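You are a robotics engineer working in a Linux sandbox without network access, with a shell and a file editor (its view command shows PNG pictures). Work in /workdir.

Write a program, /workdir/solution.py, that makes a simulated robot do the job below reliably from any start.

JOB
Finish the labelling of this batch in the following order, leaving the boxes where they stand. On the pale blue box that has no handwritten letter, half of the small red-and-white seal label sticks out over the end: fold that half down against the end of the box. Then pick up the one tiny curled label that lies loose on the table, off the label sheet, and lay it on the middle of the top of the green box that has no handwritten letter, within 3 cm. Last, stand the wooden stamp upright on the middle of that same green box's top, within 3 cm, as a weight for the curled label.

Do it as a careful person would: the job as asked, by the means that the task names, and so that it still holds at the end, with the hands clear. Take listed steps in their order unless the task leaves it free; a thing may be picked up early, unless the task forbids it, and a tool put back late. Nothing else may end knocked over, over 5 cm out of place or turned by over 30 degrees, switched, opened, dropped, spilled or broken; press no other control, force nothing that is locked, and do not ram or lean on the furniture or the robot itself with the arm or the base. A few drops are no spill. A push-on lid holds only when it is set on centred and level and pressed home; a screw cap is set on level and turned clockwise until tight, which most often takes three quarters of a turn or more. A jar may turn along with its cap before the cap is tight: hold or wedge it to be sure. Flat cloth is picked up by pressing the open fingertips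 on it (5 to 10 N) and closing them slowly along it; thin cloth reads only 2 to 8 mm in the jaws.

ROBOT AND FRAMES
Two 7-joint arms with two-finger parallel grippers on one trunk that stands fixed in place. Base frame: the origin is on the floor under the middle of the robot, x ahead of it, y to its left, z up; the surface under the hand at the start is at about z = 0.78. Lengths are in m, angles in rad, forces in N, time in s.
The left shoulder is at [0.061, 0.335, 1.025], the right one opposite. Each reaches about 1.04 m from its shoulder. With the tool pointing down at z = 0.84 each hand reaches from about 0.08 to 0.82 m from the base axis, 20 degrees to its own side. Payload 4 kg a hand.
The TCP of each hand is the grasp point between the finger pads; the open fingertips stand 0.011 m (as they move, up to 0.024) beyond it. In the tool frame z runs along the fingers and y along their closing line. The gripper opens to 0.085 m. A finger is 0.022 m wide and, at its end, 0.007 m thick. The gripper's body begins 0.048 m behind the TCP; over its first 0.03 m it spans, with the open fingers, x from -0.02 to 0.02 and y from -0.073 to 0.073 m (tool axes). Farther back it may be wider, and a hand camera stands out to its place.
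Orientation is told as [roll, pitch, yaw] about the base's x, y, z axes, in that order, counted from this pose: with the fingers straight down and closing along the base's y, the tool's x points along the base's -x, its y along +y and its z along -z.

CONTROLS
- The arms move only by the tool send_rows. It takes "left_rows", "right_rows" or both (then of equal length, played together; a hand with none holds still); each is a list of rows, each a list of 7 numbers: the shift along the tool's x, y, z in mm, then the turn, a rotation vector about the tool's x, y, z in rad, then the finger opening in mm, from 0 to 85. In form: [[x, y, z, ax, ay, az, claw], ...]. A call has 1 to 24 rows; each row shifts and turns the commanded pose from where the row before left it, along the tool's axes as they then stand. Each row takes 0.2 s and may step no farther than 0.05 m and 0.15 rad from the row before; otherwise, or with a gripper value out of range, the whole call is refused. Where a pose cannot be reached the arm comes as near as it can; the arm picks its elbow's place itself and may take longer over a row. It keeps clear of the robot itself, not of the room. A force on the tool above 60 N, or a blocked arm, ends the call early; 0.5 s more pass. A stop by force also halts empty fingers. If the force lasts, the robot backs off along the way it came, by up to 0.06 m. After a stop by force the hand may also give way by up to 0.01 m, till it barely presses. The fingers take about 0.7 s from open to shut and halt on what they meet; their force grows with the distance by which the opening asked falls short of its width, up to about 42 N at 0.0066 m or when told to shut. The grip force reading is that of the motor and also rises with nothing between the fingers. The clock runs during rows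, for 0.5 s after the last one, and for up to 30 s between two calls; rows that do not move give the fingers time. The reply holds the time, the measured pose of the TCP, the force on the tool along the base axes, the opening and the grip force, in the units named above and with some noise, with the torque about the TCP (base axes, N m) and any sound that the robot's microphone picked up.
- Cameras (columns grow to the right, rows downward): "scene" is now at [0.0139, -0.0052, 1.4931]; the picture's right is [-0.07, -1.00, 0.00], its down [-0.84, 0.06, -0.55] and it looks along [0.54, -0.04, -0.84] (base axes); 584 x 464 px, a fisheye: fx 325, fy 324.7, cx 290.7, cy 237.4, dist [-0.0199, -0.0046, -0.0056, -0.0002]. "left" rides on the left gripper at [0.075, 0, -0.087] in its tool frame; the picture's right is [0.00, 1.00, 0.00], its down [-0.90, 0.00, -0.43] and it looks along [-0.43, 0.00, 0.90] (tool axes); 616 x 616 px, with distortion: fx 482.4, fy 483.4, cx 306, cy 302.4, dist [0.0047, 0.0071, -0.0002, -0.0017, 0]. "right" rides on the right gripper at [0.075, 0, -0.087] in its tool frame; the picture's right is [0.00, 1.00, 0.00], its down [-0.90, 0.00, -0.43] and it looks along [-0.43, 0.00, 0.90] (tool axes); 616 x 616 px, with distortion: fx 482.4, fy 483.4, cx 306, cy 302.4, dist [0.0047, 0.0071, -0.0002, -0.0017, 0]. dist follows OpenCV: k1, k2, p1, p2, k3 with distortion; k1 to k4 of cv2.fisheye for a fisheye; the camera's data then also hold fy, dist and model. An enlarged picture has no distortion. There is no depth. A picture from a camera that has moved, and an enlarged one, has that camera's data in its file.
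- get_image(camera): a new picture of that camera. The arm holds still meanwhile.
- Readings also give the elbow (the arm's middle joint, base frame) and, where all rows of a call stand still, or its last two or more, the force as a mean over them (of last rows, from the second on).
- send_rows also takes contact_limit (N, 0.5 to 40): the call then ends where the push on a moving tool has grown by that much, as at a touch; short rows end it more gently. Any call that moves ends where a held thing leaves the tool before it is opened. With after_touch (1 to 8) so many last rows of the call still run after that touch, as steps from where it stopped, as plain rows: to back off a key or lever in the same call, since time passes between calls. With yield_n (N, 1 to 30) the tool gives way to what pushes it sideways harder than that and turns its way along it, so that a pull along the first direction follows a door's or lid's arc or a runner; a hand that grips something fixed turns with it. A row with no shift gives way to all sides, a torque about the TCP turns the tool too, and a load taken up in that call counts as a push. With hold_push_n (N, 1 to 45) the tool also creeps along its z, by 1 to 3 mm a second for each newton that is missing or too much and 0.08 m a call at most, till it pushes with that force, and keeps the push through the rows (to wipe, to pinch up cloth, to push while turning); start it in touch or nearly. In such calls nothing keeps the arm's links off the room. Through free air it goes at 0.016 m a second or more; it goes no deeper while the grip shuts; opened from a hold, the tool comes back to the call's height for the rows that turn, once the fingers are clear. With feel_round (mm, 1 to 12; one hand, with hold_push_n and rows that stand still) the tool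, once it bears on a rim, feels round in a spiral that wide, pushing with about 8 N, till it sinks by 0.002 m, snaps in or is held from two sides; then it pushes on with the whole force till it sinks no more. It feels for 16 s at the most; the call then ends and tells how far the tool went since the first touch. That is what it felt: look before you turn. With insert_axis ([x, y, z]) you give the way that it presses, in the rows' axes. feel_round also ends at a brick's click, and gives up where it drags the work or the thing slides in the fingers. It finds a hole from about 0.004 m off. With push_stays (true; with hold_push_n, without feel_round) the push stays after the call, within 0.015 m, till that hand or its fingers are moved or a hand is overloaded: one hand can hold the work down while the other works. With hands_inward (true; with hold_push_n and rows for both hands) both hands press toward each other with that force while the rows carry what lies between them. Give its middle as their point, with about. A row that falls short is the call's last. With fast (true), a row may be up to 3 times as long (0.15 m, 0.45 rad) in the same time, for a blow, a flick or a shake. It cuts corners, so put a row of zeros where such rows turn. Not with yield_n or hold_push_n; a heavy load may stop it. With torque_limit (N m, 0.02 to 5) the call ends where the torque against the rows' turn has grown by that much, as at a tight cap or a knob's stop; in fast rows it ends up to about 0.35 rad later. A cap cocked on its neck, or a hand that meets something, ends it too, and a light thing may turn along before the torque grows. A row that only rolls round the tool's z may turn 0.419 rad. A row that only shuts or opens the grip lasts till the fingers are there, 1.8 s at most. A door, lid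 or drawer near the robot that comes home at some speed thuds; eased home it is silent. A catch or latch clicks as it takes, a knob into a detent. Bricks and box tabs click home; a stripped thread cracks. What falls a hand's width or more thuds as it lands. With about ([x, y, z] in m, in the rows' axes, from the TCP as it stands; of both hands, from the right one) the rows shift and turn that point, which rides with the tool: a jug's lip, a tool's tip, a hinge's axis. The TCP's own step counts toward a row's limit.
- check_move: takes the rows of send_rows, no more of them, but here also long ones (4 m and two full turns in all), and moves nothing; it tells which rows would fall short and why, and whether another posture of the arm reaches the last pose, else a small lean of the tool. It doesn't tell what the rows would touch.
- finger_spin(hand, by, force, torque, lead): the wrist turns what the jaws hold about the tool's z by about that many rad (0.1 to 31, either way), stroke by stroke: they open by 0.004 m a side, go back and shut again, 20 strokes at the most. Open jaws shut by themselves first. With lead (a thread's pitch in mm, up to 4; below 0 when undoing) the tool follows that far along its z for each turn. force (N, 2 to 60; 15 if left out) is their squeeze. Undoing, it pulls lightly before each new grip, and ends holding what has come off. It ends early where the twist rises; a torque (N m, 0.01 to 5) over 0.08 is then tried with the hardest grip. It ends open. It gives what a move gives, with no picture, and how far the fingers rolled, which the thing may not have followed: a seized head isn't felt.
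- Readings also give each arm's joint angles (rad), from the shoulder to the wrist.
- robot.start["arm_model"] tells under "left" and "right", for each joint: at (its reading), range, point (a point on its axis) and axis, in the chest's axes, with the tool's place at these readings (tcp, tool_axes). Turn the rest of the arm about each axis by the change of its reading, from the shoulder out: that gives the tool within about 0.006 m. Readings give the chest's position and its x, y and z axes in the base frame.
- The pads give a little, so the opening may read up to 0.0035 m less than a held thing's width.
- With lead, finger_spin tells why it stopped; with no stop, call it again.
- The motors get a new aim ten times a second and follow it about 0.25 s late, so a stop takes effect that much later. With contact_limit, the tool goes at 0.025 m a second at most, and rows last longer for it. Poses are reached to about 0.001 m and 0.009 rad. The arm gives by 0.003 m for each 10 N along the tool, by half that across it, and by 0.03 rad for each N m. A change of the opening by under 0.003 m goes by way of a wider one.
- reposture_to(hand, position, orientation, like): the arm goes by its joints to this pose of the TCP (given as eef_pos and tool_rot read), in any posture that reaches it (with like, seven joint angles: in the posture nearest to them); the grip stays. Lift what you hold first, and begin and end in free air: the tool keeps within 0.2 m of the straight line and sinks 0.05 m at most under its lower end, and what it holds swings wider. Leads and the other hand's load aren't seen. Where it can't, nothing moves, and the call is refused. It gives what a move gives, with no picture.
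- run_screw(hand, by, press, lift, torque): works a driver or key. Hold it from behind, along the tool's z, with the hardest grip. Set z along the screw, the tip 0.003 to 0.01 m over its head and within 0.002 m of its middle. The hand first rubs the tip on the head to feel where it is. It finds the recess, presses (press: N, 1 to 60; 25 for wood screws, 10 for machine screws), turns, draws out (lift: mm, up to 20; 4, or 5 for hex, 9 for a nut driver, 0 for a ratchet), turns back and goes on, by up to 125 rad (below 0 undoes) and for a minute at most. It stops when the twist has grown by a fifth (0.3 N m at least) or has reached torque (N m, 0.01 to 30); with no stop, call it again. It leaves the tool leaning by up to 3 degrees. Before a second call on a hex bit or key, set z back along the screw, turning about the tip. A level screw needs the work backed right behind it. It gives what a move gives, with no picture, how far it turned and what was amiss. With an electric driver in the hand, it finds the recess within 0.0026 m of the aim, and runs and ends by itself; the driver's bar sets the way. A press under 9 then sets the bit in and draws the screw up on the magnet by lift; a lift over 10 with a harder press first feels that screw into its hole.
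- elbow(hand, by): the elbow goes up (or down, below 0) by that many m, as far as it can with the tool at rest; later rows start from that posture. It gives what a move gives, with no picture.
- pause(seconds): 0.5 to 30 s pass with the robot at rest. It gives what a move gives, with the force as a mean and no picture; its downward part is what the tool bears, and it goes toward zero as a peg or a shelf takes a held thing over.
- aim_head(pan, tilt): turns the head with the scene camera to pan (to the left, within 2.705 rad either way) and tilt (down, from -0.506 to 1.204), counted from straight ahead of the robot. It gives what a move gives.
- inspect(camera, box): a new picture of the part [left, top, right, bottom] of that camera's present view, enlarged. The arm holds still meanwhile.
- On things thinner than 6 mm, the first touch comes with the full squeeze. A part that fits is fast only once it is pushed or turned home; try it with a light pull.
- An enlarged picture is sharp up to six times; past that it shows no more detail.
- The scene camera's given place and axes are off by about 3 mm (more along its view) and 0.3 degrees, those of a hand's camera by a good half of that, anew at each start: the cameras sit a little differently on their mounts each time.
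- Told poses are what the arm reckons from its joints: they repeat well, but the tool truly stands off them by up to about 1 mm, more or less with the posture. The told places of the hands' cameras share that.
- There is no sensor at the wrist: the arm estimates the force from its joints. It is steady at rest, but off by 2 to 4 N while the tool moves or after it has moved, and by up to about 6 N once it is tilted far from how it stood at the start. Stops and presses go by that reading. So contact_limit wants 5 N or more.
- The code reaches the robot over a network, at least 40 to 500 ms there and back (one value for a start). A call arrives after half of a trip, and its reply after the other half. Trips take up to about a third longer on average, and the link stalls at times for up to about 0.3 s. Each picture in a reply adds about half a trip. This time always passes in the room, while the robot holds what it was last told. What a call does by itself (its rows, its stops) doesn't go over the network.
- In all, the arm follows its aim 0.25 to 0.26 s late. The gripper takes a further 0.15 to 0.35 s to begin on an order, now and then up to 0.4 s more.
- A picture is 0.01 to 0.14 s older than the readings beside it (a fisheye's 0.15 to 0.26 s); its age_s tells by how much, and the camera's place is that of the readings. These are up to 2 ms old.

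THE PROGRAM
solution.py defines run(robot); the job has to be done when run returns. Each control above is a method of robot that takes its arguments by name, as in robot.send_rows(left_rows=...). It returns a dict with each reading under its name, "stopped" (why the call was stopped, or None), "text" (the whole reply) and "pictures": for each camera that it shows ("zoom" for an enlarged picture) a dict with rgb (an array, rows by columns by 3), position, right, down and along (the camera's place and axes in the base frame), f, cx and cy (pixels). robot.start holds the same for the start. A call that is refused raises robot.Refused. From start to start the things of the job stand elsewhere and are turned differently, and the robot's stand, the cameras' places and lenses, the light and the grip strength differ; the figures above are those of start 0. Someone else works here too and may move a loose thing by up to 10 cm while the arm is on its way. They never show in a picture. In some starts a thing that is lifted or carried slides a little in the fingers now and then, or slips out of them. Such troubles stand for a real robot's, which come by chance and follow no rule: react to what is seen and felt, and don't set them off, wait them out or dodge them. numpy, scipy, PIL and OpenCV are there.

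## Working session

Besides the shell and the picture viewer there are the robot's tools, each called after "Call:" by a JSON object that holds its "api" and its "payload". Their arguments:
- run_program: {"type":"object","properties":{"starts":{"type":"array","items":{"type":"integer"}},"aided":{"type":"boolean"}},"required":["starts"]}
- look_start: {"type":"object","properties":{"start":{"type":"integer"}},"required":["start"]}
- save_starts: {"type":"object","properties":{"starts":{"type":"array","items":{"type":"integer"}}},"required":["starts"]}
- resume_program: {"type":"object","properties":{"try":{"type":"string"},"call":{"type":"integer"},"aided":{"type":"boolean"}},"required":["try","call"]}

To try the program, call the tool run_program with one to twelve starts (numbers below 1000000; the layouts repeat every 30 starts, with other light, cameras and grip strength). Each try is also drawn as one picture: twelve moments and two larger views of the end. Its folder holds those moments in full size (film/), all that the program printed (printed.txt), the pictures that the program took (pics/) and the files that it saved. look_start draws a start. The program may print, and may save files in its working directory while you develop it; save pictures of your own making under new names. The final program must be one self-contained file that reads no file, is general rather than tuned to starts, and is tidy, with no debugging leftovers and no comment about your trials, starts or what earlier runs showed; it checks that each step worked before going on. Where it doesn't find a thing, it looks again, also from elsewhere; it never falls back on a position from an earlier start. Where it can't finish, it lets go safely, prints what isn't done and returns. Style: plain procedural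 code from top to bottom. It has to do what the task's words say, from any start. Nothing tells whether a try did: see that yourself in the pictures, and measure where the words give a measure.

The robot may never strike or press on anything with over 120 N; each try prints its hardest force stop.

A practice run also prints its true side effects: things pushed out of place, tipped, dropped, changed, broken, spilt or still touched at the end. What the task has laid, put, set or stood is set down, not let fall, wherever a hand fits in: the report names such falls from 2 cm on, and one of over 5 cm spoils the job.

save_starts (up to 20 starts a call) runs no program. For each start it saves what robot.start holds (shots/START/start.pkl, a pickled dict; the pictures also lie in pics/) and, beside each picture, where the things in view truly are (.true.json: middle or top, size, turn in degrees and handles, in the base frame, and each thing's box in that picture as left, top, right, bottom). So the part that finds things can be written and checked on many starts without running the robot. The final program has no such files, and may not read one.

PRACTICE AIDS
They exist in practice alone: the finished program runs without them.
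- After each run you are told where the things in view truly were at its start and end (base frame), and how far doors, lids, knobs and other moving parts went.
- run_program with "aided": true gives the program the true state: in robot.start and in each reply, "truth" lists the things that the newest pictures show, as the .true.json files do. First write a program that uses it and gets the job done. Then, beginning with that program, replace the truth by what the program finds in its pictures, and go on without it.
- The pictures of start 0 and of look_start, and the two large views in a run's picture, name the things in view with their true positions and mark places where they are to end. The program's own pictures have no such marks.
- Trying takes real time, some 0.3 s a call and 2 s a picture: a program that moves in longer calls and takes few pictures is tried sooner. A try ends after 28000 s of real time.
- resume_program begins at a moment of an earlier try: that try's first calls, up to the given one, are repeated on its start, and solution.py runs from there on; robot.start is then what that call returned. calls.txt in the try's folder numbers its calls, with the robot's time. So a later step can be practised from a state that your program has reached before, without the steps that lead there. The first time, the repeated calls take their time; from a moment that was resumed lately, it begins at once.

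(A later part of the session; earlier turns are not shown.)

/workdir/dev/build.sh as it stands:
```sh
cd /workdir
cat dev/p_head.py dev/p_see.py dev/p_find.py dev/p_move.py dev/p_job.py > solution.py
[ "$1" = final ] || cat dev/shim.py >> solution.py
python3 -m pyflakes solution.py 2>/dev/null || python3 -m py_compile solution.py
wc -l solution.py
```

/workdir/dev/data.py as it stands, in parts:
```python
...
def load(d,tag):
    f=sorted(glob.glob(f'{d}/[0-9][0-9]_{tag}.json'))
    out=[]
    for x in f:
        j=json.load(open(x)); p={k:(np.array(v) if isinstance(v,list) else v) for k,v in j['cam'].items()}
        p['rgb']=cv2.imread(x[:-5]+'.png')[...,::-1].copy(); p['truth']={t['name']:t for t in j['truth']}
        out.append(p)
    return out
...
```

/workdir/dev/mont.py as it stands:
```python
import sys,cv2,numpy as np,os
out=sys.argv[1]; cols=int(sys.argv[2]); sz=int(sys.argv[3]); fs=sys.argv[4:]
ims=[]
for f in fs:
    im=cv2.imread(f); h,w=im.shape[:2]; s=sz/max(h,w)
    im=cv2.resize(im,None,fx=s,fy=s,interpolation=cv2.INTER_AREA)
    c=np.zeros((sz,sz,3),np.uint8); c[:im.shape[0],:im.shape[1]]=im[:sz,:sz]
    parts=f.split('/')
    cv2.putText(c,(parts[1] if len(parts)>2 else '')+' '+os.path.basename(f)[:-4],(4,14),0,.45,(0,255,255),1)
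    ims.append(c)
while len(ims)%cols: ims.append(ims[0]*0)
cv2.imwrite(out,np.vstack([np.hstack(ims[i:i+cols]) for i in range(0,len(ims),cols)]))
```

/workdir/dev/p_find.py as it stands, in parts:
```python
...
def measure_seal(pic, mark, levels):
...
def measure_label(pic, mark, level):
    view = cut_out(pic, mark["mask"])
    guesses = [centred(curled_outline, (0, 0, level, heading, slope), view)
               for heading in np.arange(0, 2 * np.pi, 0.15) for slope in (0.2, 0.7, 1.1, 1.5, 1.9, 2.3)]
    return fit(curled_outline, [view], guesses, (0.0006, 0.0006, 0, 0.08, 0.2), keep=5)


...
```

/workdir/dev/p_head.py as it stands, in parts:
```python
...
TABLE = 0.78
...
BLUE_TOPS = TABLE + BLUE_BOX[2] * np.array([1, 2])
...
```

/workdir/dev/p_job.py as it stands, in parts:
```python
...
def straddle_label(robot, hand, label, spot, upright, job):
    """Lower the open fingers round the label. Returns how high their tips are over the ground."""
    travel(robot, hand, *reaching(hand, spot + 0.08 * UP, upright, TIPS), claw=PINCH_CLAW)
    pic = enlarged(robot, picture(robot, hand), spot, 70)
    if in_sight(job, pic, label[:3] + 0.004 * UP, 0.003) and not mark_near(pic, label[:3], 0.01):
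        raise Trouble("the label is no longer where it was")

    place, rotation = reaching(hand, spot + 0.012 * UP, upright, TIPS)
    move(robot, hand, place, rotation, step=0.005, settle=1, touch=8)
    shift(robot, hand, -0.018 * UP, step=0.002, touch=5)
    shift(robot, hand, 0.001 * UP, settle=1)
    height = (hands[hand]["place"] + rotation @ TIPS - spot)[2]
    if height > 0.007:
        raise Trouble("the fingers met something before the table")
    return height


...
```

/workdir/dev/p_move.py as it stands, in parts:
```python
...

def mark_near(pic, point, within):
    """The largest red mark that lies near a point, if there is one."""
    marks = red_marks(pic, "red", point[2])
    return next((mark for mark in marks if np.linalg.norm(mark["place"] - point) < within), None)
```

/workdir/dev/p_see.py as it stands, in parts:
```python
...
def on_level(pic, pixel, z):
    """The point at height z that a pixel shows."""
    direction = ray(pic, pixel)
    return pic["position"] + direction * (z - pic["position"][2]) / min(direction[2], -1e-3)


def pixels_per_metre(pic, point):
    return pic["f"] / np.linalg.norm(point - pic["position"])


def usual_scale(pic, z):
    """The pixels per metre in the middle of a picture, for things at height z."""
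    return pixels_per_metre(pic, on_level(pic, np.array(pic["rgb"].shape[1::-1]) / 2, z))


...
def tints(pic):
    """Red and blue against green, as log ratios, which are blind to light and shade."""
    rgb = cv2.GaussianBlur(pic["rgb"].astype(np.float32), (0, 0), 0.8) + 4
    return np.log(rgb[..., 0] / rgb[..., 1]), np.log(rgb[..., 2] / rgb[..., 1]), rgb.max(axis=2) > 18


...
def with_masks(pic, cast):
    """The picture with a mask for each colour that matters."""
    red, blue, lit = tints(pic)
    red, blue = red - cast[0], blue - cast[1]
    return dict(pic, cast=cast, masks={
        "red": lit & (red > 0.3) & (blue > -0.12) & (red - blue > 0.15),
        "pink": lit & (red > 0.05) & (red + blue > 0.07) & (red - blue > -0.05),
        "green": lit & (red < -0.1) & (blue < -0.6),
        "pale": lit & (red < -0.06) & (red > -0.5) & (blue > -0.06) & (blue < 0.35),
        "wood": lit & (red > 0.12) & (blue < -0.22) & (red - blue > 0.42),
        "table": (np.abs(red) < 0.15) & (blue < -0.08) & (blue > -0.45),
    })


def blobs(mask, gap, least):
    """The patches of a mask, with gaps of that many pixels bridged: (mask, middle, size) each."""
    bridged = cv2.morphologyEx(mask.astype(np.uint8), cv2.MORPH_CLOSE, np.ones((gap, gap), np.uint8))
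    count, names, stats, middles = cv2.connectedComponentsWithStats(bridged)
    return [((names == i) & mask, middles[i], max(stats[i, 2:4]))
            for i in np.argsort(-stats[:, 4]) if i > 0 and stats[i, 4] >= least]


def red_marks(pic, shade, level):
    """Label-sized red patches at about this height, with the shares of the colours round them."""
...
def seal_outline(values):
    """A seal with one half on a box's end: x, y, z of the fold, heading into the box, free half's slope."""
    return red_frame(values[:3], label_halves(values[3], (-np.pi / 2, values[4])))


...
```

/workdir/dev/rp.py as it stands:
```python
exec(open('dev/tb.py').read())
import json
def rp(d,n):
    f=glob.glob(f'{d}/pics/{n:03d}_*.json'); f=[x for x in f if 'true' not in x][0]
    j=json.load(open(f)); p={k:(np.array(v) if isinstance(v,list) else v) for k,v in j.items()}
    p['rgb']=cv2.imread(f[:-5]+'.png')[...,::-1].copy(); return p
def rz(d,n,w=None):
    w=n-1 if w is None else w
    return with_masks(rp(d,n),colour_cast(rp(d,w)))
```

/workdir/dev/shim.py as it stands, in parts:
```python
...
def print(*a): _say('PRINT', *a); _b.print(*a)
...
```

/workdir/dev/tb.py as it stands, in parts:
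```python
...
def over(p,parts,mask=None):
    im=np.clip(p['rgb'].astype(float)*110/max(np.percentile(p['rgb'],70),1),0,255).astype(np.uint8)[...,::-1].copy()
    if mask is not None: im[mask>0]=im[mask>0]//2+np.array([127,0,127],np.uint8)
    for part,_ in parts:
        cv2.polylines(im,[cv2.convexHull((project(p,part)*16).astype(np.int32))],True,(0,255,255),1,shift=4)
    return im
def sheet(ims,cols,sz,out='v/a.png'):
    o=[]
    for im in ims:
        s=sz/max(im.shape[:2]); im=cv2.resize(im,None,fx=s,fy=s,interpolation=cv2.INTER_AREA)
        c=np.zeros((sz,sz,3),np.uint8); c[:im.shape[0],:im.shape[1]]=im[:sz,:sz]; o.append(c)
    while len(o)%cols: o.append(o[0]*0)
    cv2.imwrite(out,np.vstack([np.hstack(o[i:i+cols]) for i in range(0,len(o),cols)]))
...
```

```bash
cd /workdir && grep " [lr] \[\|PRINT\|measure_label" runs/033_start30112/log.txt | grep -n "release_label\|carry_label\|measure_label\|stamp_on\|press_stamp" | sed 's/J \[.*//' | cut -c1-170
```

```text
22:   = measure_label (array([0.6333, 0.2504, 0.8155, 5.3462, 1.2519]), np.float64(0.5791490992717516))
31:   = measure_label (array([0.6418, 0.2787, 0.78  , 0.4326, 1.2276]), np.float64(0.9182098765432098))
36:75 98.9 move<straddle_label<carry_label l [0.6411, 0.2786, 0.8151] [0.002, 0.004, 1.644] F [0.9, 0.2, 0.3] w 0.0279 
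40:79 107.3 move<carry_label<lay_label l [0.6416, 0.2787, 0.8902] [0.002, 0.004, 1.644] F [1.3, 0.9, -0.3] w 0.0003 
41:80 109.2 move<carry_label<lay_label l [0.6166, 0.1809, 0.8896] [0.002, 0.002, 1.646] F [1.6, 1.5, 0.6] w 0.0003 
42:81 112.5 move<carry_label<lay_label l [0.6166, 0.1804, 0.8419] [0.002, 0.004, 1.644] F [1.0, 0.3, 1.0] w 0.0003 
44:83 115.7 move<shift<release_label l [0.6163, 0.1798, 0.8436] [0.002, 0.004, 1.644] F [1.6, 0.9, -1.3] w 0.024 
45:84 117.5 move<release_label<carry_label l [0.6166, 0.1798, 0.8993] [0.002, 0.004, 1.644] F [0.9, -0.3, -0.9] w 0.024 
50:   = measure_label (array([0.6172, 0.1799, 0.8155, 0.0826, 1.6479]), np.float64(0.9413651755480307))
63:112 161.9 move<set_stamp_on_label<stand_stamp l [0.607, 0.1788, 0.8969] [-0.002, 0.0, 0.023] F [0.0, -0.3, 0.5] w 0.0309 
64:113 163.9 move<set_stamp_on_label<stand_stamp l [0.619, 0.1795, 0.8843] [-0.002, 0.0, 0.023] F [1.2, -0.9, 0.3] w 0.0309 
65:114 165.5 move<shift<press_stamp l [0.6193, 0.1795, 0.8833] [0.0, 0.0, 0.023] F [1.5, 1.3, 1.4] w 0.0309 
```

```bash
cd /workdir && d=runs/033_start30718/pics; python3 dev/mont.py v/a.png 4 330 $d/042_zoom.png $d/049_zoom.png $d/057_zoom.png $d/079_zoom.png $d/087_zoom.png $d/106_zoom.png $d/128_zoom.png $d/136_zoom.png; ls $d | sed -n '1,400p' | grep -v json | tr '\n' ' ' | cut -c300-1100; sed -n 95,132p runs/033_start30718/log.txt | sed 's/J \[.*//' | cut -c1-150
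```

```text
ft.png 049_zoom.png 056_left.png 057_zoom.png 076_left.png 078_left.png 079_zoom.png 086_left.png 087_zoom.png 103_left.png 105_left.png 106_zoom.png 108_left.png 113_left.png 118_scene.png 119_zoom.png 120_zoom.png 121_zoom.png 122_zoom.png 123_zoom.png 124_zoom.png 127_left.png 128_zoom.png 135_left.png 136_zoom.png 144_left.png 146_left.png 149_left.png 153_left.png 154_zoom.png 159_scene.png 160_zoom.png 161_zoom.png 162_zoom.png 163_zoom.png 164_zoom.png 165_zoom.png 168_left.png 169_zoom.png 175_left.png 176_zoom.png 184_left.png 186_left.png 188_left.png 189_zoom.png 194_left.png 195_zoom.png 199_scene.png 200_zoom.png 201_zoom.png 202_zoom.png 203_zoom.png 204_zoom.png 205_zoom.png 208_left.png 209_zoom.png 215_left.png 216_zoom.png 224_left.png 226_left.png 227_zoom.png 229_left.pn
73 120.9 move<shift<straddle_label l [0.7534, 0.1815, 0.804] [-0.021, 0.01, 1.892] F [-1.3, 0.4, 1.6] w 0.0281 
74 122.1 move<shift<straddle_label l [0.7533, 0.1816, 0.8051] [-0.023, 0.01, 1.892] F [0.1, 0.4, 0.3] w 0.0277 
75 123.9 move<shift<set_claw l [0.7534, 0.1815, 0.8051] [-0.014, 0.009, 1.892] F [-1.5, 0.1, 0.8] w 0.0 
76 126.2 move<shift<set_claw l [0.7534, 0.1815, 0.8052] [-0.014, 0.009, 1.892] F [-0.4, 0.6, 0.4] w 0.0122 
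PRINT Trouble in lay_label: the fingers missed the label.
77 127.7 move<shift<let_go l [0.752, 0.1819, 0.8653] [-0.016, 0.009, 1.892] F [0.1, -0.4, 1.4] w 0.0122 
78 129.7 move<travel<park l [0.6876, 0.1965, 1.0309] [-0.016, 0.009, 1.892] F [0.0, 0.4, -0.1] w 0.0122 
79 134.9 swing<travel<park l [0.4796, 0.5599, 1.0501] [0.002, 0.0, 0.893] F [1.2, -0.1, -1.0] w 0.0122 
80 137.1 move<travel<park l [0.4798, 0.5599, 1.0502] [0.002, 0.0, 0.895] F [1.1, -0.2, -1.1] w 0.0847 
81 140.9 swing<travel<look_at l [0.6548, 0.0911, 1.0305] [-0.01, -0.016, -0.019] F [-0.5, 1.0, -1.2] w 0.0851 
82 142.3 move<travel<look_at l [0.6793, 0.0816, 0.9621] [-0.009, -0.019, -0.019] F [0.2, -0.2, 0.1] w 0.0847 
83 None get_image picture<look_at<examine_box {'camera': 'left'}
   = follow_pile [0.7188 0.0797 0.8155 4.7424]
   = cover 0.9686297721219296
84 144.2 move<travel<look_at l [0.6793, 0.0816, 0.9626] [-0.009, -0.019, -0.019] F [0.7, -0.8, -0.6] w 0.0847 
85 None get_image picture<look_at<examine_label {'camera': 'left'}
86 None inspect enlarged<examine_label<lay_label {'camera': 'left', 'box': [142, 268, 252, 378]}
87 147.9 move<travel<look_at l [0.6843, 0.0565, 0.9618] [-0.063, -0.024, 0.831] F [0.8, 0.5, 1.3] w 0.0847 
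88 None get_image picture<look_at<examine_label {'camera': 'left'}
89 149.7 move<travel<look_at l [0.6606, 0.0665, 1.0295] [-0.065, -0.025, 0.829] F [0.6, -0.1, -0.4] w 0.0851 
90 153.1 swing<travel<look_at l [0.6835, 0.0625, 1.0298] [-0.117, 0.085, 1.823] F [0.2, 0.6, 0.4] w 0.0847 
91 154.5 move<travel<look_at l [0.7084, 0.0516, 0.9644] [-0.114, 0.082, 1.824] F [0.5, 1.1, -0.2] w 0.0847 
92 None get_image picture<look_at<examine_label {'camera': 'left'}
93 156.3 move<travel<park l [0.6832, 0.063, 1.0299] [-0.115, 0.082, 1.822] F [0.6, 0.5, -0.3] w 0.0851 
94 161.8 swing<travel<park l [0.4801, 0.5604, 1.0504] [-0.004, 0.002, 0.897] F [0.1, 0.9, -0.1] w 0.0847 
95 163.1 move<travel<park l [0.4802, 0.5603, 1.0503] [-0.002, 0.002, 0.897] F [-0.1, 0.8, -0.7] w 0.0847 
96 None get_image picture<search<lay_label {'camera': 'scene'}
97 None inspect enlarged<marks_in_view<find_label {'camera': 'scene', 'box': [309, 135, 449, 275]}
98 None inspect enlarged<marks_in_view<find_label {'camera': 'scene', 'box': [220, 134, 360, 274]}
99 None inspect enlarged<marks_in_view<find_label {'camera': 'scene', 'box': [131, 135, 271, 275]}
100 None inspect enlarged<marks_in_view<find_label {'camera': 'scene', 'box': [330, 215, 470, 355]}
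101 None inspect enlarged<marks_in_view<find_label {'camera': 'scene', 'box': [220, 218, 360, 358]}
102 None inspect enlarged<marks_in_view<find_label {'camera': 'scene', 'box': [110, 216, 250, 356]}
103 169.9 swing<travel<look_at l [0.6925, 0.2591, 1.0302] [0.0, 0.003, 0.253] F [0.1, 0.7, 0.3] w 0.0847 
104 171.5 move<travel<look_at l [0.7018, 0.2584, 0.9399] [0.0, 0.0, 0.255] F [0.1, 1.4, -0.5] w 0.0847 
105 None get_image picture<look_at<examine_label {'camera': 'left'}
106 None inspect enlarged<examine_label<find_label {'camera': 'left', 'box': [250, 253, 360, 363]}
   = measure_label (array([0.7465, 0.2642, 0.78  , 4.6941, 1.677 ]), np.float64(0.8975674333940096))
```

View /workdir/v/a.png

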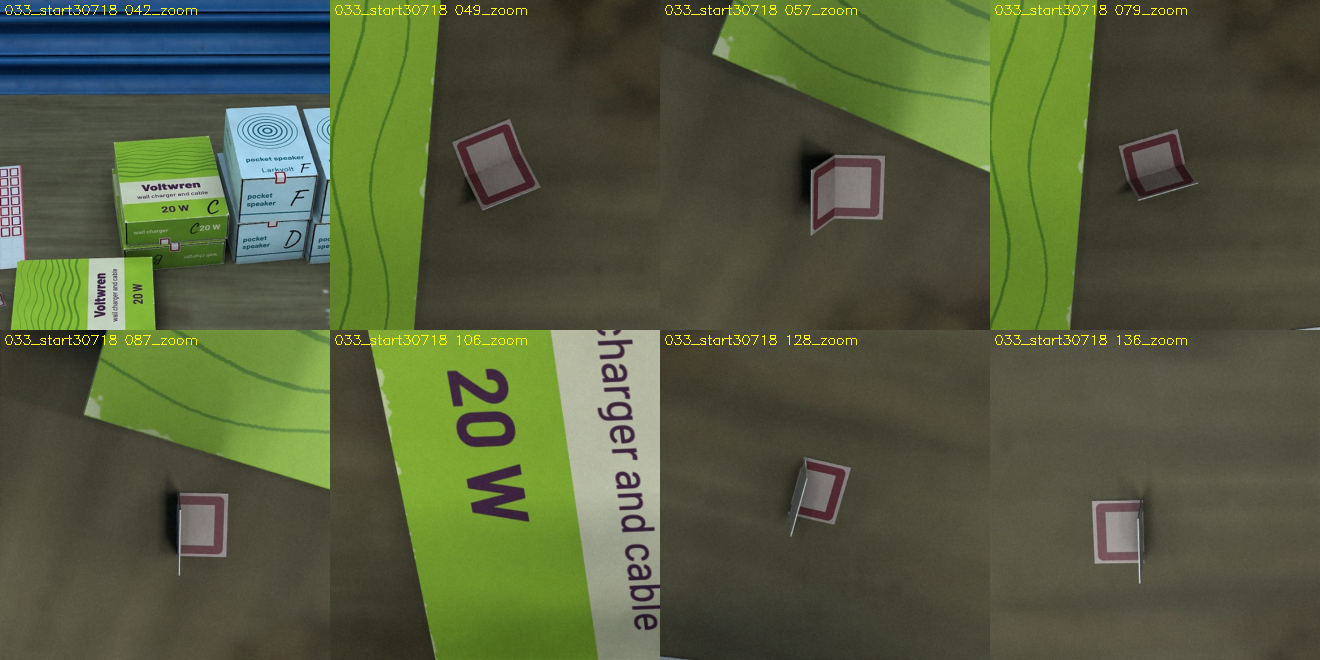

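```bash
cd /workdir && cat > /tmp/a.py <<'E'
exec(open('dev/rp.py').read())
exec(open('dev/p_move.py').read())
d='runs/033_start30718'
ims=[]
for n in (57,87,128,136,176):
    p=rz(d,n); red,blue,lit=tints(p); red=red-p['cast'][0]; blue=blue-p['cast'][1]
    m=p['masks']['pink']
    print(n,p['cast'],'red px',p['masks']['red'].sum(),'pink',m.sum(),'red tint pct',np.percentile(red[m],[50,70,90]),np.percentile(blue[m],[10,50,90]))
    for sh in ('red','pink'):
        print('  ',sh,[(k['place'],round(k['area']*1e6)) for k in red_marks(p,sh,TABLE)], [(int(s), round(s/pixels_per_metre(p,on_level(p,c,TABLE))*1000,1)) for _,c,s in blobs(p['masks'][sh],int(0.002*usual_scale(p,TABLE))+3,12)])
    ims.append(over(p,[],p['masks']['red']))
sheet(ims,5,260)
E
python3 /tmp/a.py
```

```text
57 [ 0.018 -0.018] red px 4829 pink 6858 red tint pct [0.334 0.357 0.585] [0.011 0.056 0.09 ]
   red [(array([0.739, 0.184, 0.78 ]), 47)] [(132, np.float64(13.0))]
   pink [(array([0.74 , 0.184, 0.78 ]), 66)] [(138, np.float64(13.5))]
87 [ 0.017 -0.02 ] red px 2774 pink 4369 red tint pct [0.328 0.344 0.36 ] [0.017 0.053 0.076]
   red [(array([0.744, 0.184, 0.78 ]), 27)] [(106, np.float64(10.4))]
   pink [(array([0.745, 0.184, 0.78 ]), 42)] [(112, np.float64(11.0))]
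128 [ 0.021 -0.025] red px 2920 pink 3867 red tint pct [0.574 0.6   0.625] [0.032 0.139 0.18 ]
   red [(array([0.746, 0.27 , 0.78 ]), 29)] [(110, np.float64(11.2))]
   pink [(array([0.746, 0.27 , 0.78 ]), 39)] [(114, np.float64(11.6))]
136 [ 0.018 -0.01 ] red px 60 pink 4023 red tint pct [0.262 0.274 0.287] [0.016 0.04  0.058]
   red [] [(27, np.float64(2.7)), (8, np.float64(0.8))]
   pink [(array([0.74 , 0.272, 0.78 ]), 39)] [(109, np.float64(10.7))]
176 [ 0.019 -0.009] red px 82 pink 3977 red tint pct [0.262 0.275 0.289] [0.015 0.039 0.058]
   red [] [(26, np.float64(2.6)), (35, np.float64(3.4))]
   pink [(array([0.74 , 0.272, 0.78 ]), 39)] [(109, np.float64(10.7))]
```

View /workdir/v/a.png

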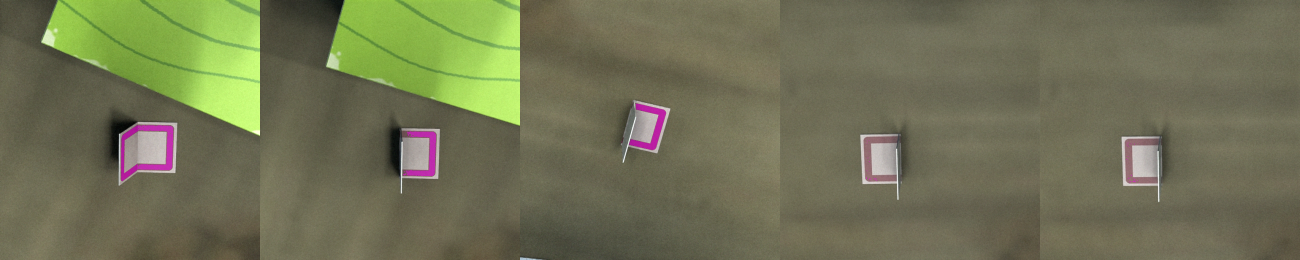

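```bash
cd /workdir && cat > /tmp/a.py <<'E'
exec(open('dev/rp.py').read())
import re,pickle
from multiprocessing import Pool
def one(d):
    out=[]
    L=[l for l in open(d+'/log.txt') if ' inspect ' in l]
    Z=sorted(glob.glob(d+'/pics/*_zoom.png'))
    if len(L)!=len(Z): return out
    allp=sorted(glob.glob(d+'/pics/*.png'))
    for l,z in zip(L,Z):
        who=l.split('enlarged<')[1].split('<')[0]
        if who not in('examine_seal','unlettered_seals','examine_label','straddle_label','release_label'): continue
        w=[f for f in allp if f<z and 'zoom' not in f][-1]
        n=int(os.path.basename(z)[:3]); wn=int(os.path.basename(w)[:3])
        p=rz(d,n,wn); red,blue,lit=tints(p); red=red-p['cast'][0]; blue=blue-p['cast'][1]
        m=(p['masks']['pink']&(red>0.15)&(blue>-0.12))
        bl=blobs(m,9,300)
        if not bl: out.append((who,d,n,wn,None)); continue
        c=np.array(p['rgb'].shape[1::-1])/2
        mk=min(bl,key=lambda b:np.linalg.norm(b[1]-c))[0]
        hull=np.zeros(mk.shape,np.uint8); cv2.fillConvexPoly(hull,cv2.convexHull(np.argwhere(mk)[:,::-1].astype(np.int32)),1)
        core=cv2.erode(mk.astype(np.uint8),np.ones((3,3),np.uint8))>0
        inner=cv2.erode((hull>0).astype(np.uint8),np.ones((41,41),np.uint8))>0
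        out.append((who,d,n,wn,(np.percentile(red[core],25) if core.any() else 0,np.percentile(red[mk],80),np.median(red[inner]) if inner.any() else np.nan, np.percentile((red-blue)[core],25) if core.any() else 0)))
    return out
ds=[d for a in ('01[5-9]','02[0-2]','033') for d in glob.glob(f'runs/{a}_*') if os.path.exists(d+'/log.txt')]
R=sum(Pool(6).map(one,ds),[]); pickle.dump(R,open('/tmp/zooms.pkl','wb'))
for who in ('unlettered_seals','examine_seal','examine_label','straddle_label','release_label'):
    A=np.array([r[4] for r in R if r[0]==who and r[4] is not None])
    print(who,len(A),sum(r[0]==who and r[4] is None for r in R))
    for i,nm in enumerate(('frame25','frame80','inner','r-b25')): print('   ',nm,np.nanpercentile(A[:,i],[0,2,10,50,90,98]))
E
time python3 /tmp/a.py
```

```text
unlettered_seals 71 0
    frame25 [0.524 0.576 0.67  0.843 0.991 1.077]
    frame80 [0.855 0.9   1.021 1.134 1.38  1.422]
    inner [-0.031 -0.029 -0.027 -0.022 -0.018 -0.015]
    r-b25 [0.428 0.452 0.503 0.592 0.772 0.825]
examine_seal 48 0
    frame25 [0.926 0.929 0.949 1.009 1.092 1.117]
    frame80 [1.048 1.054 1.068 1.145 1.205 1.24 ]
    inner [-0.035 -0.034 -0.032 -0.028 -0.02  -0.016]
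    r-b25 [0.479 0.497 0.509 0.585 0.642 0.671]
examine_label 154 0
    frame25 [0.    0.    0.268 0.513 0.588 0.605]
    frame80 [0.17  0.227 0.32  0.609 0.645 0.666]
    inner [-0.322 -0.308  0.018  0.033  0.302  0.449]
    r-b25 [-0.045 -0.039 -0.03   0.422  0.449  0.47 ]
straddle_label 39 2
    frame25 [0.256 0.256 0.257 0.34  0.363 0.408]
    frame80 [0.282 0.282 0.285 0.54  0.583 0.601]
    inner [0.009 0.009 0.01  0.024 0.027 0.028]
    r-b25 [0.212 0.214 0.216 0.279 0.294 0.326]
release_label 23 0
    frame25 [0.347 0.347 0.348 0.371 0.389 0.412]
    frame80 [0.388 0.39  0.396 0.408 0.434 0.456]
    inner [0.02  0.021 0.021 0.023 0.027 0.029]
    r-b25 [0.279 0.28  0.284 0.304 0.317 0.339]
real	0m13.647s
user	0m24.354s
sys	0m0.877s
```

```bash
cd /workdir && cat > /tmp/b.py <<'E'
exec(open('dev/rp.py').read())
exec(open('dev/p_move.py').read())
import pickle
from multiprocessing import Pool
R=pickle.load(open('/tmp/zooms.pkl','rb'))
def one(r):
    who,d,n,wn,_=r
    p=rz(d,n,wn); red,blue,lit=tints(p); red=red-p['cast'][0]; blue=blue-p['cast'][1]
    res=[]
    for t,u in ((0.3,0.15),(0.18,0.12)):
        p['masks']['red']=lit&(red>t)&(blue>-0.12)&(red-blue>u)
        c=np.array(p['rgb'].shape[1::-1])/2
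        best=None
        for lv in ([BLUE_TOPS[-1]] if 'seal' in who else [TABLE,0.8155]):
            mk=mark_near(p,on_level(p,c,lv),0.015)
            if mk is None: continue
            if who in('straddle_label','release_label'): v=(np.zeros(5),1.0)
            elif 'seal' in who: v=measure_seal(p,mk,BLUE_TOPS if who.startswith('unl') else [lv])
            else: v=measure_label(p,mk,lv)
            if best is None or v[1]>best[1]: best=v
        res.append(best)
    return r,res
O=Pool(6).map(one,R)
for who in ('unlettered_seals','examine_seal','examine_label','straddle_label','release_label'):
    S=[(r,x) for r,x in O if r[0]==who]
    both=[(r,x) for r,x in S if x[0] is not None and x[1] is not None]
    print(who,len(S),'found old/new',sum(x[0] is not None for r,x in S),sum(x[1] is not None for r,x in S))
    good=[(r,x) for r,x in both if x[0][1]>0.7]
    print('  q old',np.percentile([x[0][1] for r,x in good],[0,10,50,90]),'new',np.percentile([x[1][1] for r,x in good],[0,10,50,90]))
    D=np.array([np.abs(x[1][0]-x[0][0]) for r,x in good]); D[:,3]=np.abs((D[:,3]+np.pi)%(2*np.pi)-np.pi)
    print('  diff 90%',np.percentile(D,90,axis=0)*[1e3,1e3,1e3,1,1],'max',D.max(0)*[1e3,1e3,1e3,1,1])
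    for r,x in S:
        q=[0 if k is None else k[1] for k in x]
        if (q[0]>0.78)!=(q[1]>0.78): print('   ',r[1],r[2],np.round(q,2))
E
time python3 /tmp/b.py
```

```text
unlettered_seals 71 found old/new 71 71
  q old [0.708 0.76  0.889 0.917] new [0.444 0.832 0.924 0.945]
  diff 90% [0.161 0.111 0.    0.041 0.133] max [2.904 1.476 0.    0.082 0.929]
    runs/022_start20809 19 [0.73 0.8 ]
    runs/022_start20405 21 [0.76 0.83]
    runs/022_start20708 20 [0.49 0.86]
    runs/022_start1 20 [0.76 0.82]
    runs/022_start20203 20 [0.44 0.83]
    runs/022_start4088 21 [0.75 0.83]
    runs/033_start30920 20 [0.66 0.78]
    runs/033_start31021 20 [0.77 0.85]
    runs/033_start30112 20 [0.75 0.84]
examine_seal 48 found old/new 48 48
  q old [0.859 0.876 0.91  0.945] new [0.874 0.887 0.924 0.961]
  diff 90% [0.086 0.063 0.    0.019 0.018] max [0.112 0.108 0.    0.024 0.038]
examine_label 154 found old/new 113 131
  q old [0.752 0.864 0.904 0.919] new [0.744 0.891 0.924 0.943]
  diff 90% [0.11  0.101 0.    0.013 0.039] max [3.72  0.565 0.    1.531 0.514]
    runs/016_start5 42 [0.77 0.78]
straddle_label 41 found old/new 35 39
  q old [1. 1. 1. 1.] new [1. 1. 1. 1.]
  diff 90% [0. 0. 0. 0. 0.] max [0. 0. 0. 0. 0.]
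    runs/033_start30718 136 [0. 1.]
    runs/033_start30718 176 [0. 1.]
    runs/033_start30718 216 [0. 1.]
    runs/033_start30718 256 [0. 1.]
release_label 23 found old/new 23 23
  q old [1. 1. 1. 1.] new [1. 1. 1. 1.]
  diff 90% [0. 0. 0. 0. 0.] max [0. 0. 0. 0. 0.]
real	2m29.796s
user	4m50.403s
sys	0m4.691s
```

```bash
cd /workdir && cat > /tmp/c.py <<'E'
exec(open('dev/rp.py').read())
exec(open('dev/p_move.py').read())
import pickle
from multiprocessing import Pool
R=[r for r in pickle.load(open('/tmp/zooms.pkl','rb')) if r[0]=='unlettered_seals']
def one(r):
    who,d,n,wn,_=r
    p=rz(d,n,wn); red,blue,lit=tints(p); red=red-p['cast'][0]; blue=blue-p['cast'][1]
    p['masks']['red']=lit&(red>0.18)&(blue>-0.12)&(red-blue>0.12)
    c=np.array(p['rgb'].shape[1::-1])/2
    mk=mark_near(p,on_level(p,c,BLUE_TOPS[-1]),0.015)
    v,q=measure_seal(p,mk,BLUE_TOPS)
    x,y,w,h=cv2.boundingRect(mk['mask'].astype(np.uint8))
    return q,d,n,v,over(p,seal_outline(v),mk['mask'])[max(y-30,0):y+h+30,max(x-30,0):x+w+30],over(p,[])[max(y-30,0):y+h+30,max(x-30,0):x+w+30]
O=sorted(Pool(4).map(one,R),key=lambda o:o[0])[:5]
for o in O: print(round(o[0],2),o[1:4])
sheet([o[4] for o in O]+[o[5] for o in O],5,260)
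E
python3 /tmp/c.py
```

```text
0.43 ('runs/033_start30819', 20, array([ 0.804, -0.084,  0.842,  0.093,  1.89 ]))
0.44 ('runs/033_start30718', 20, array([ 0.803, -0.129,  0.842,  0.174,  1.921]))
0.44 ('runs/033_start30415', 19, array([ 0.805, -0.131,  0.842,  0.129,  1.897]))
0.73 ('runs/022_start20506', 21, array([ 0.704, -0.269,  0.842,  0.123,  2.291]))
0.73 ('runs/033_start30314', 21, array([ 0.706, -0.221,  0.842,  0.038,  2.486]))
```

View /workdir/v/a.png

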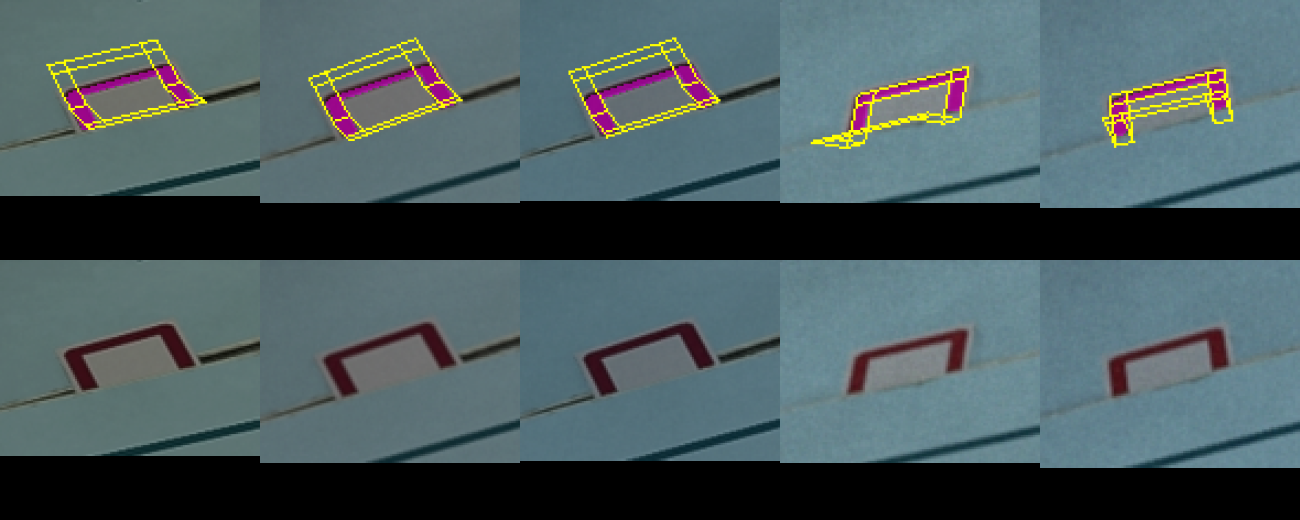

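```bash
cd /workdir && python3 - <<'E'
def rep(f,a,b):
    s=open(f).read(); assert s.count(a)==1,(f,a,s.count(a)); open(f,'w').write(s.replace(a,b))
rep('dev/p_see.py','"red": lit & (red > 0.3) & (blue > -0.12) & (red - blue > 0.15),','"red": lit & (red > 0.18) & (blue > -0.12) & (red - blue > 0.12),')
rep('dev/p_move.py','''def mark_near(pic, point, within):
    """The largest red mark that lies near a point, if there is one."""
    marks = red_marks(pic, "red", point[2])''','''def mark_near(pic, point, within, shade="red"):
    """The largest red mark that lies near a point, if there is one."""
    marks = red_marks(pic, shade, point[2])''')
rep('dev/p_job.py','not mark_near(pic, label[:3], 0.01):','not mark_near(pic, label[:3], 0.01, "pink"):')
E
sh dev/build.sh; awk 'length>120{print FILENAME": "FNR": "length}' dev/p_*.py; mkdir -p dev/bak4; cp dev/p_*.py dev/bak4/; grep -n "" runs/033_start30718/calls.txt | sed -n '125,140p' | cut -c1-100
```

```text
1101 solution.py
125:125 216.3 s reposture_to
126:126 217.8 s send_rows
127:127 218.2 s get_image
128:128 218.8 s inspect
129:129 220.2 s send_rows
130:130 225.7 s reposture_to
131:131 227.0 s send_rows
132:132 227.3 s get_image
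133:133 227.8 s inspect
134:134 228.3 s inspect
135:135 228.8 s inspect
136:136 229.3 s inspect
137:137 229.8 s inspect
138:138 230.3 s inspect
139:139 233.7 s reposture_to
140:140 235.3 s send_rows
```

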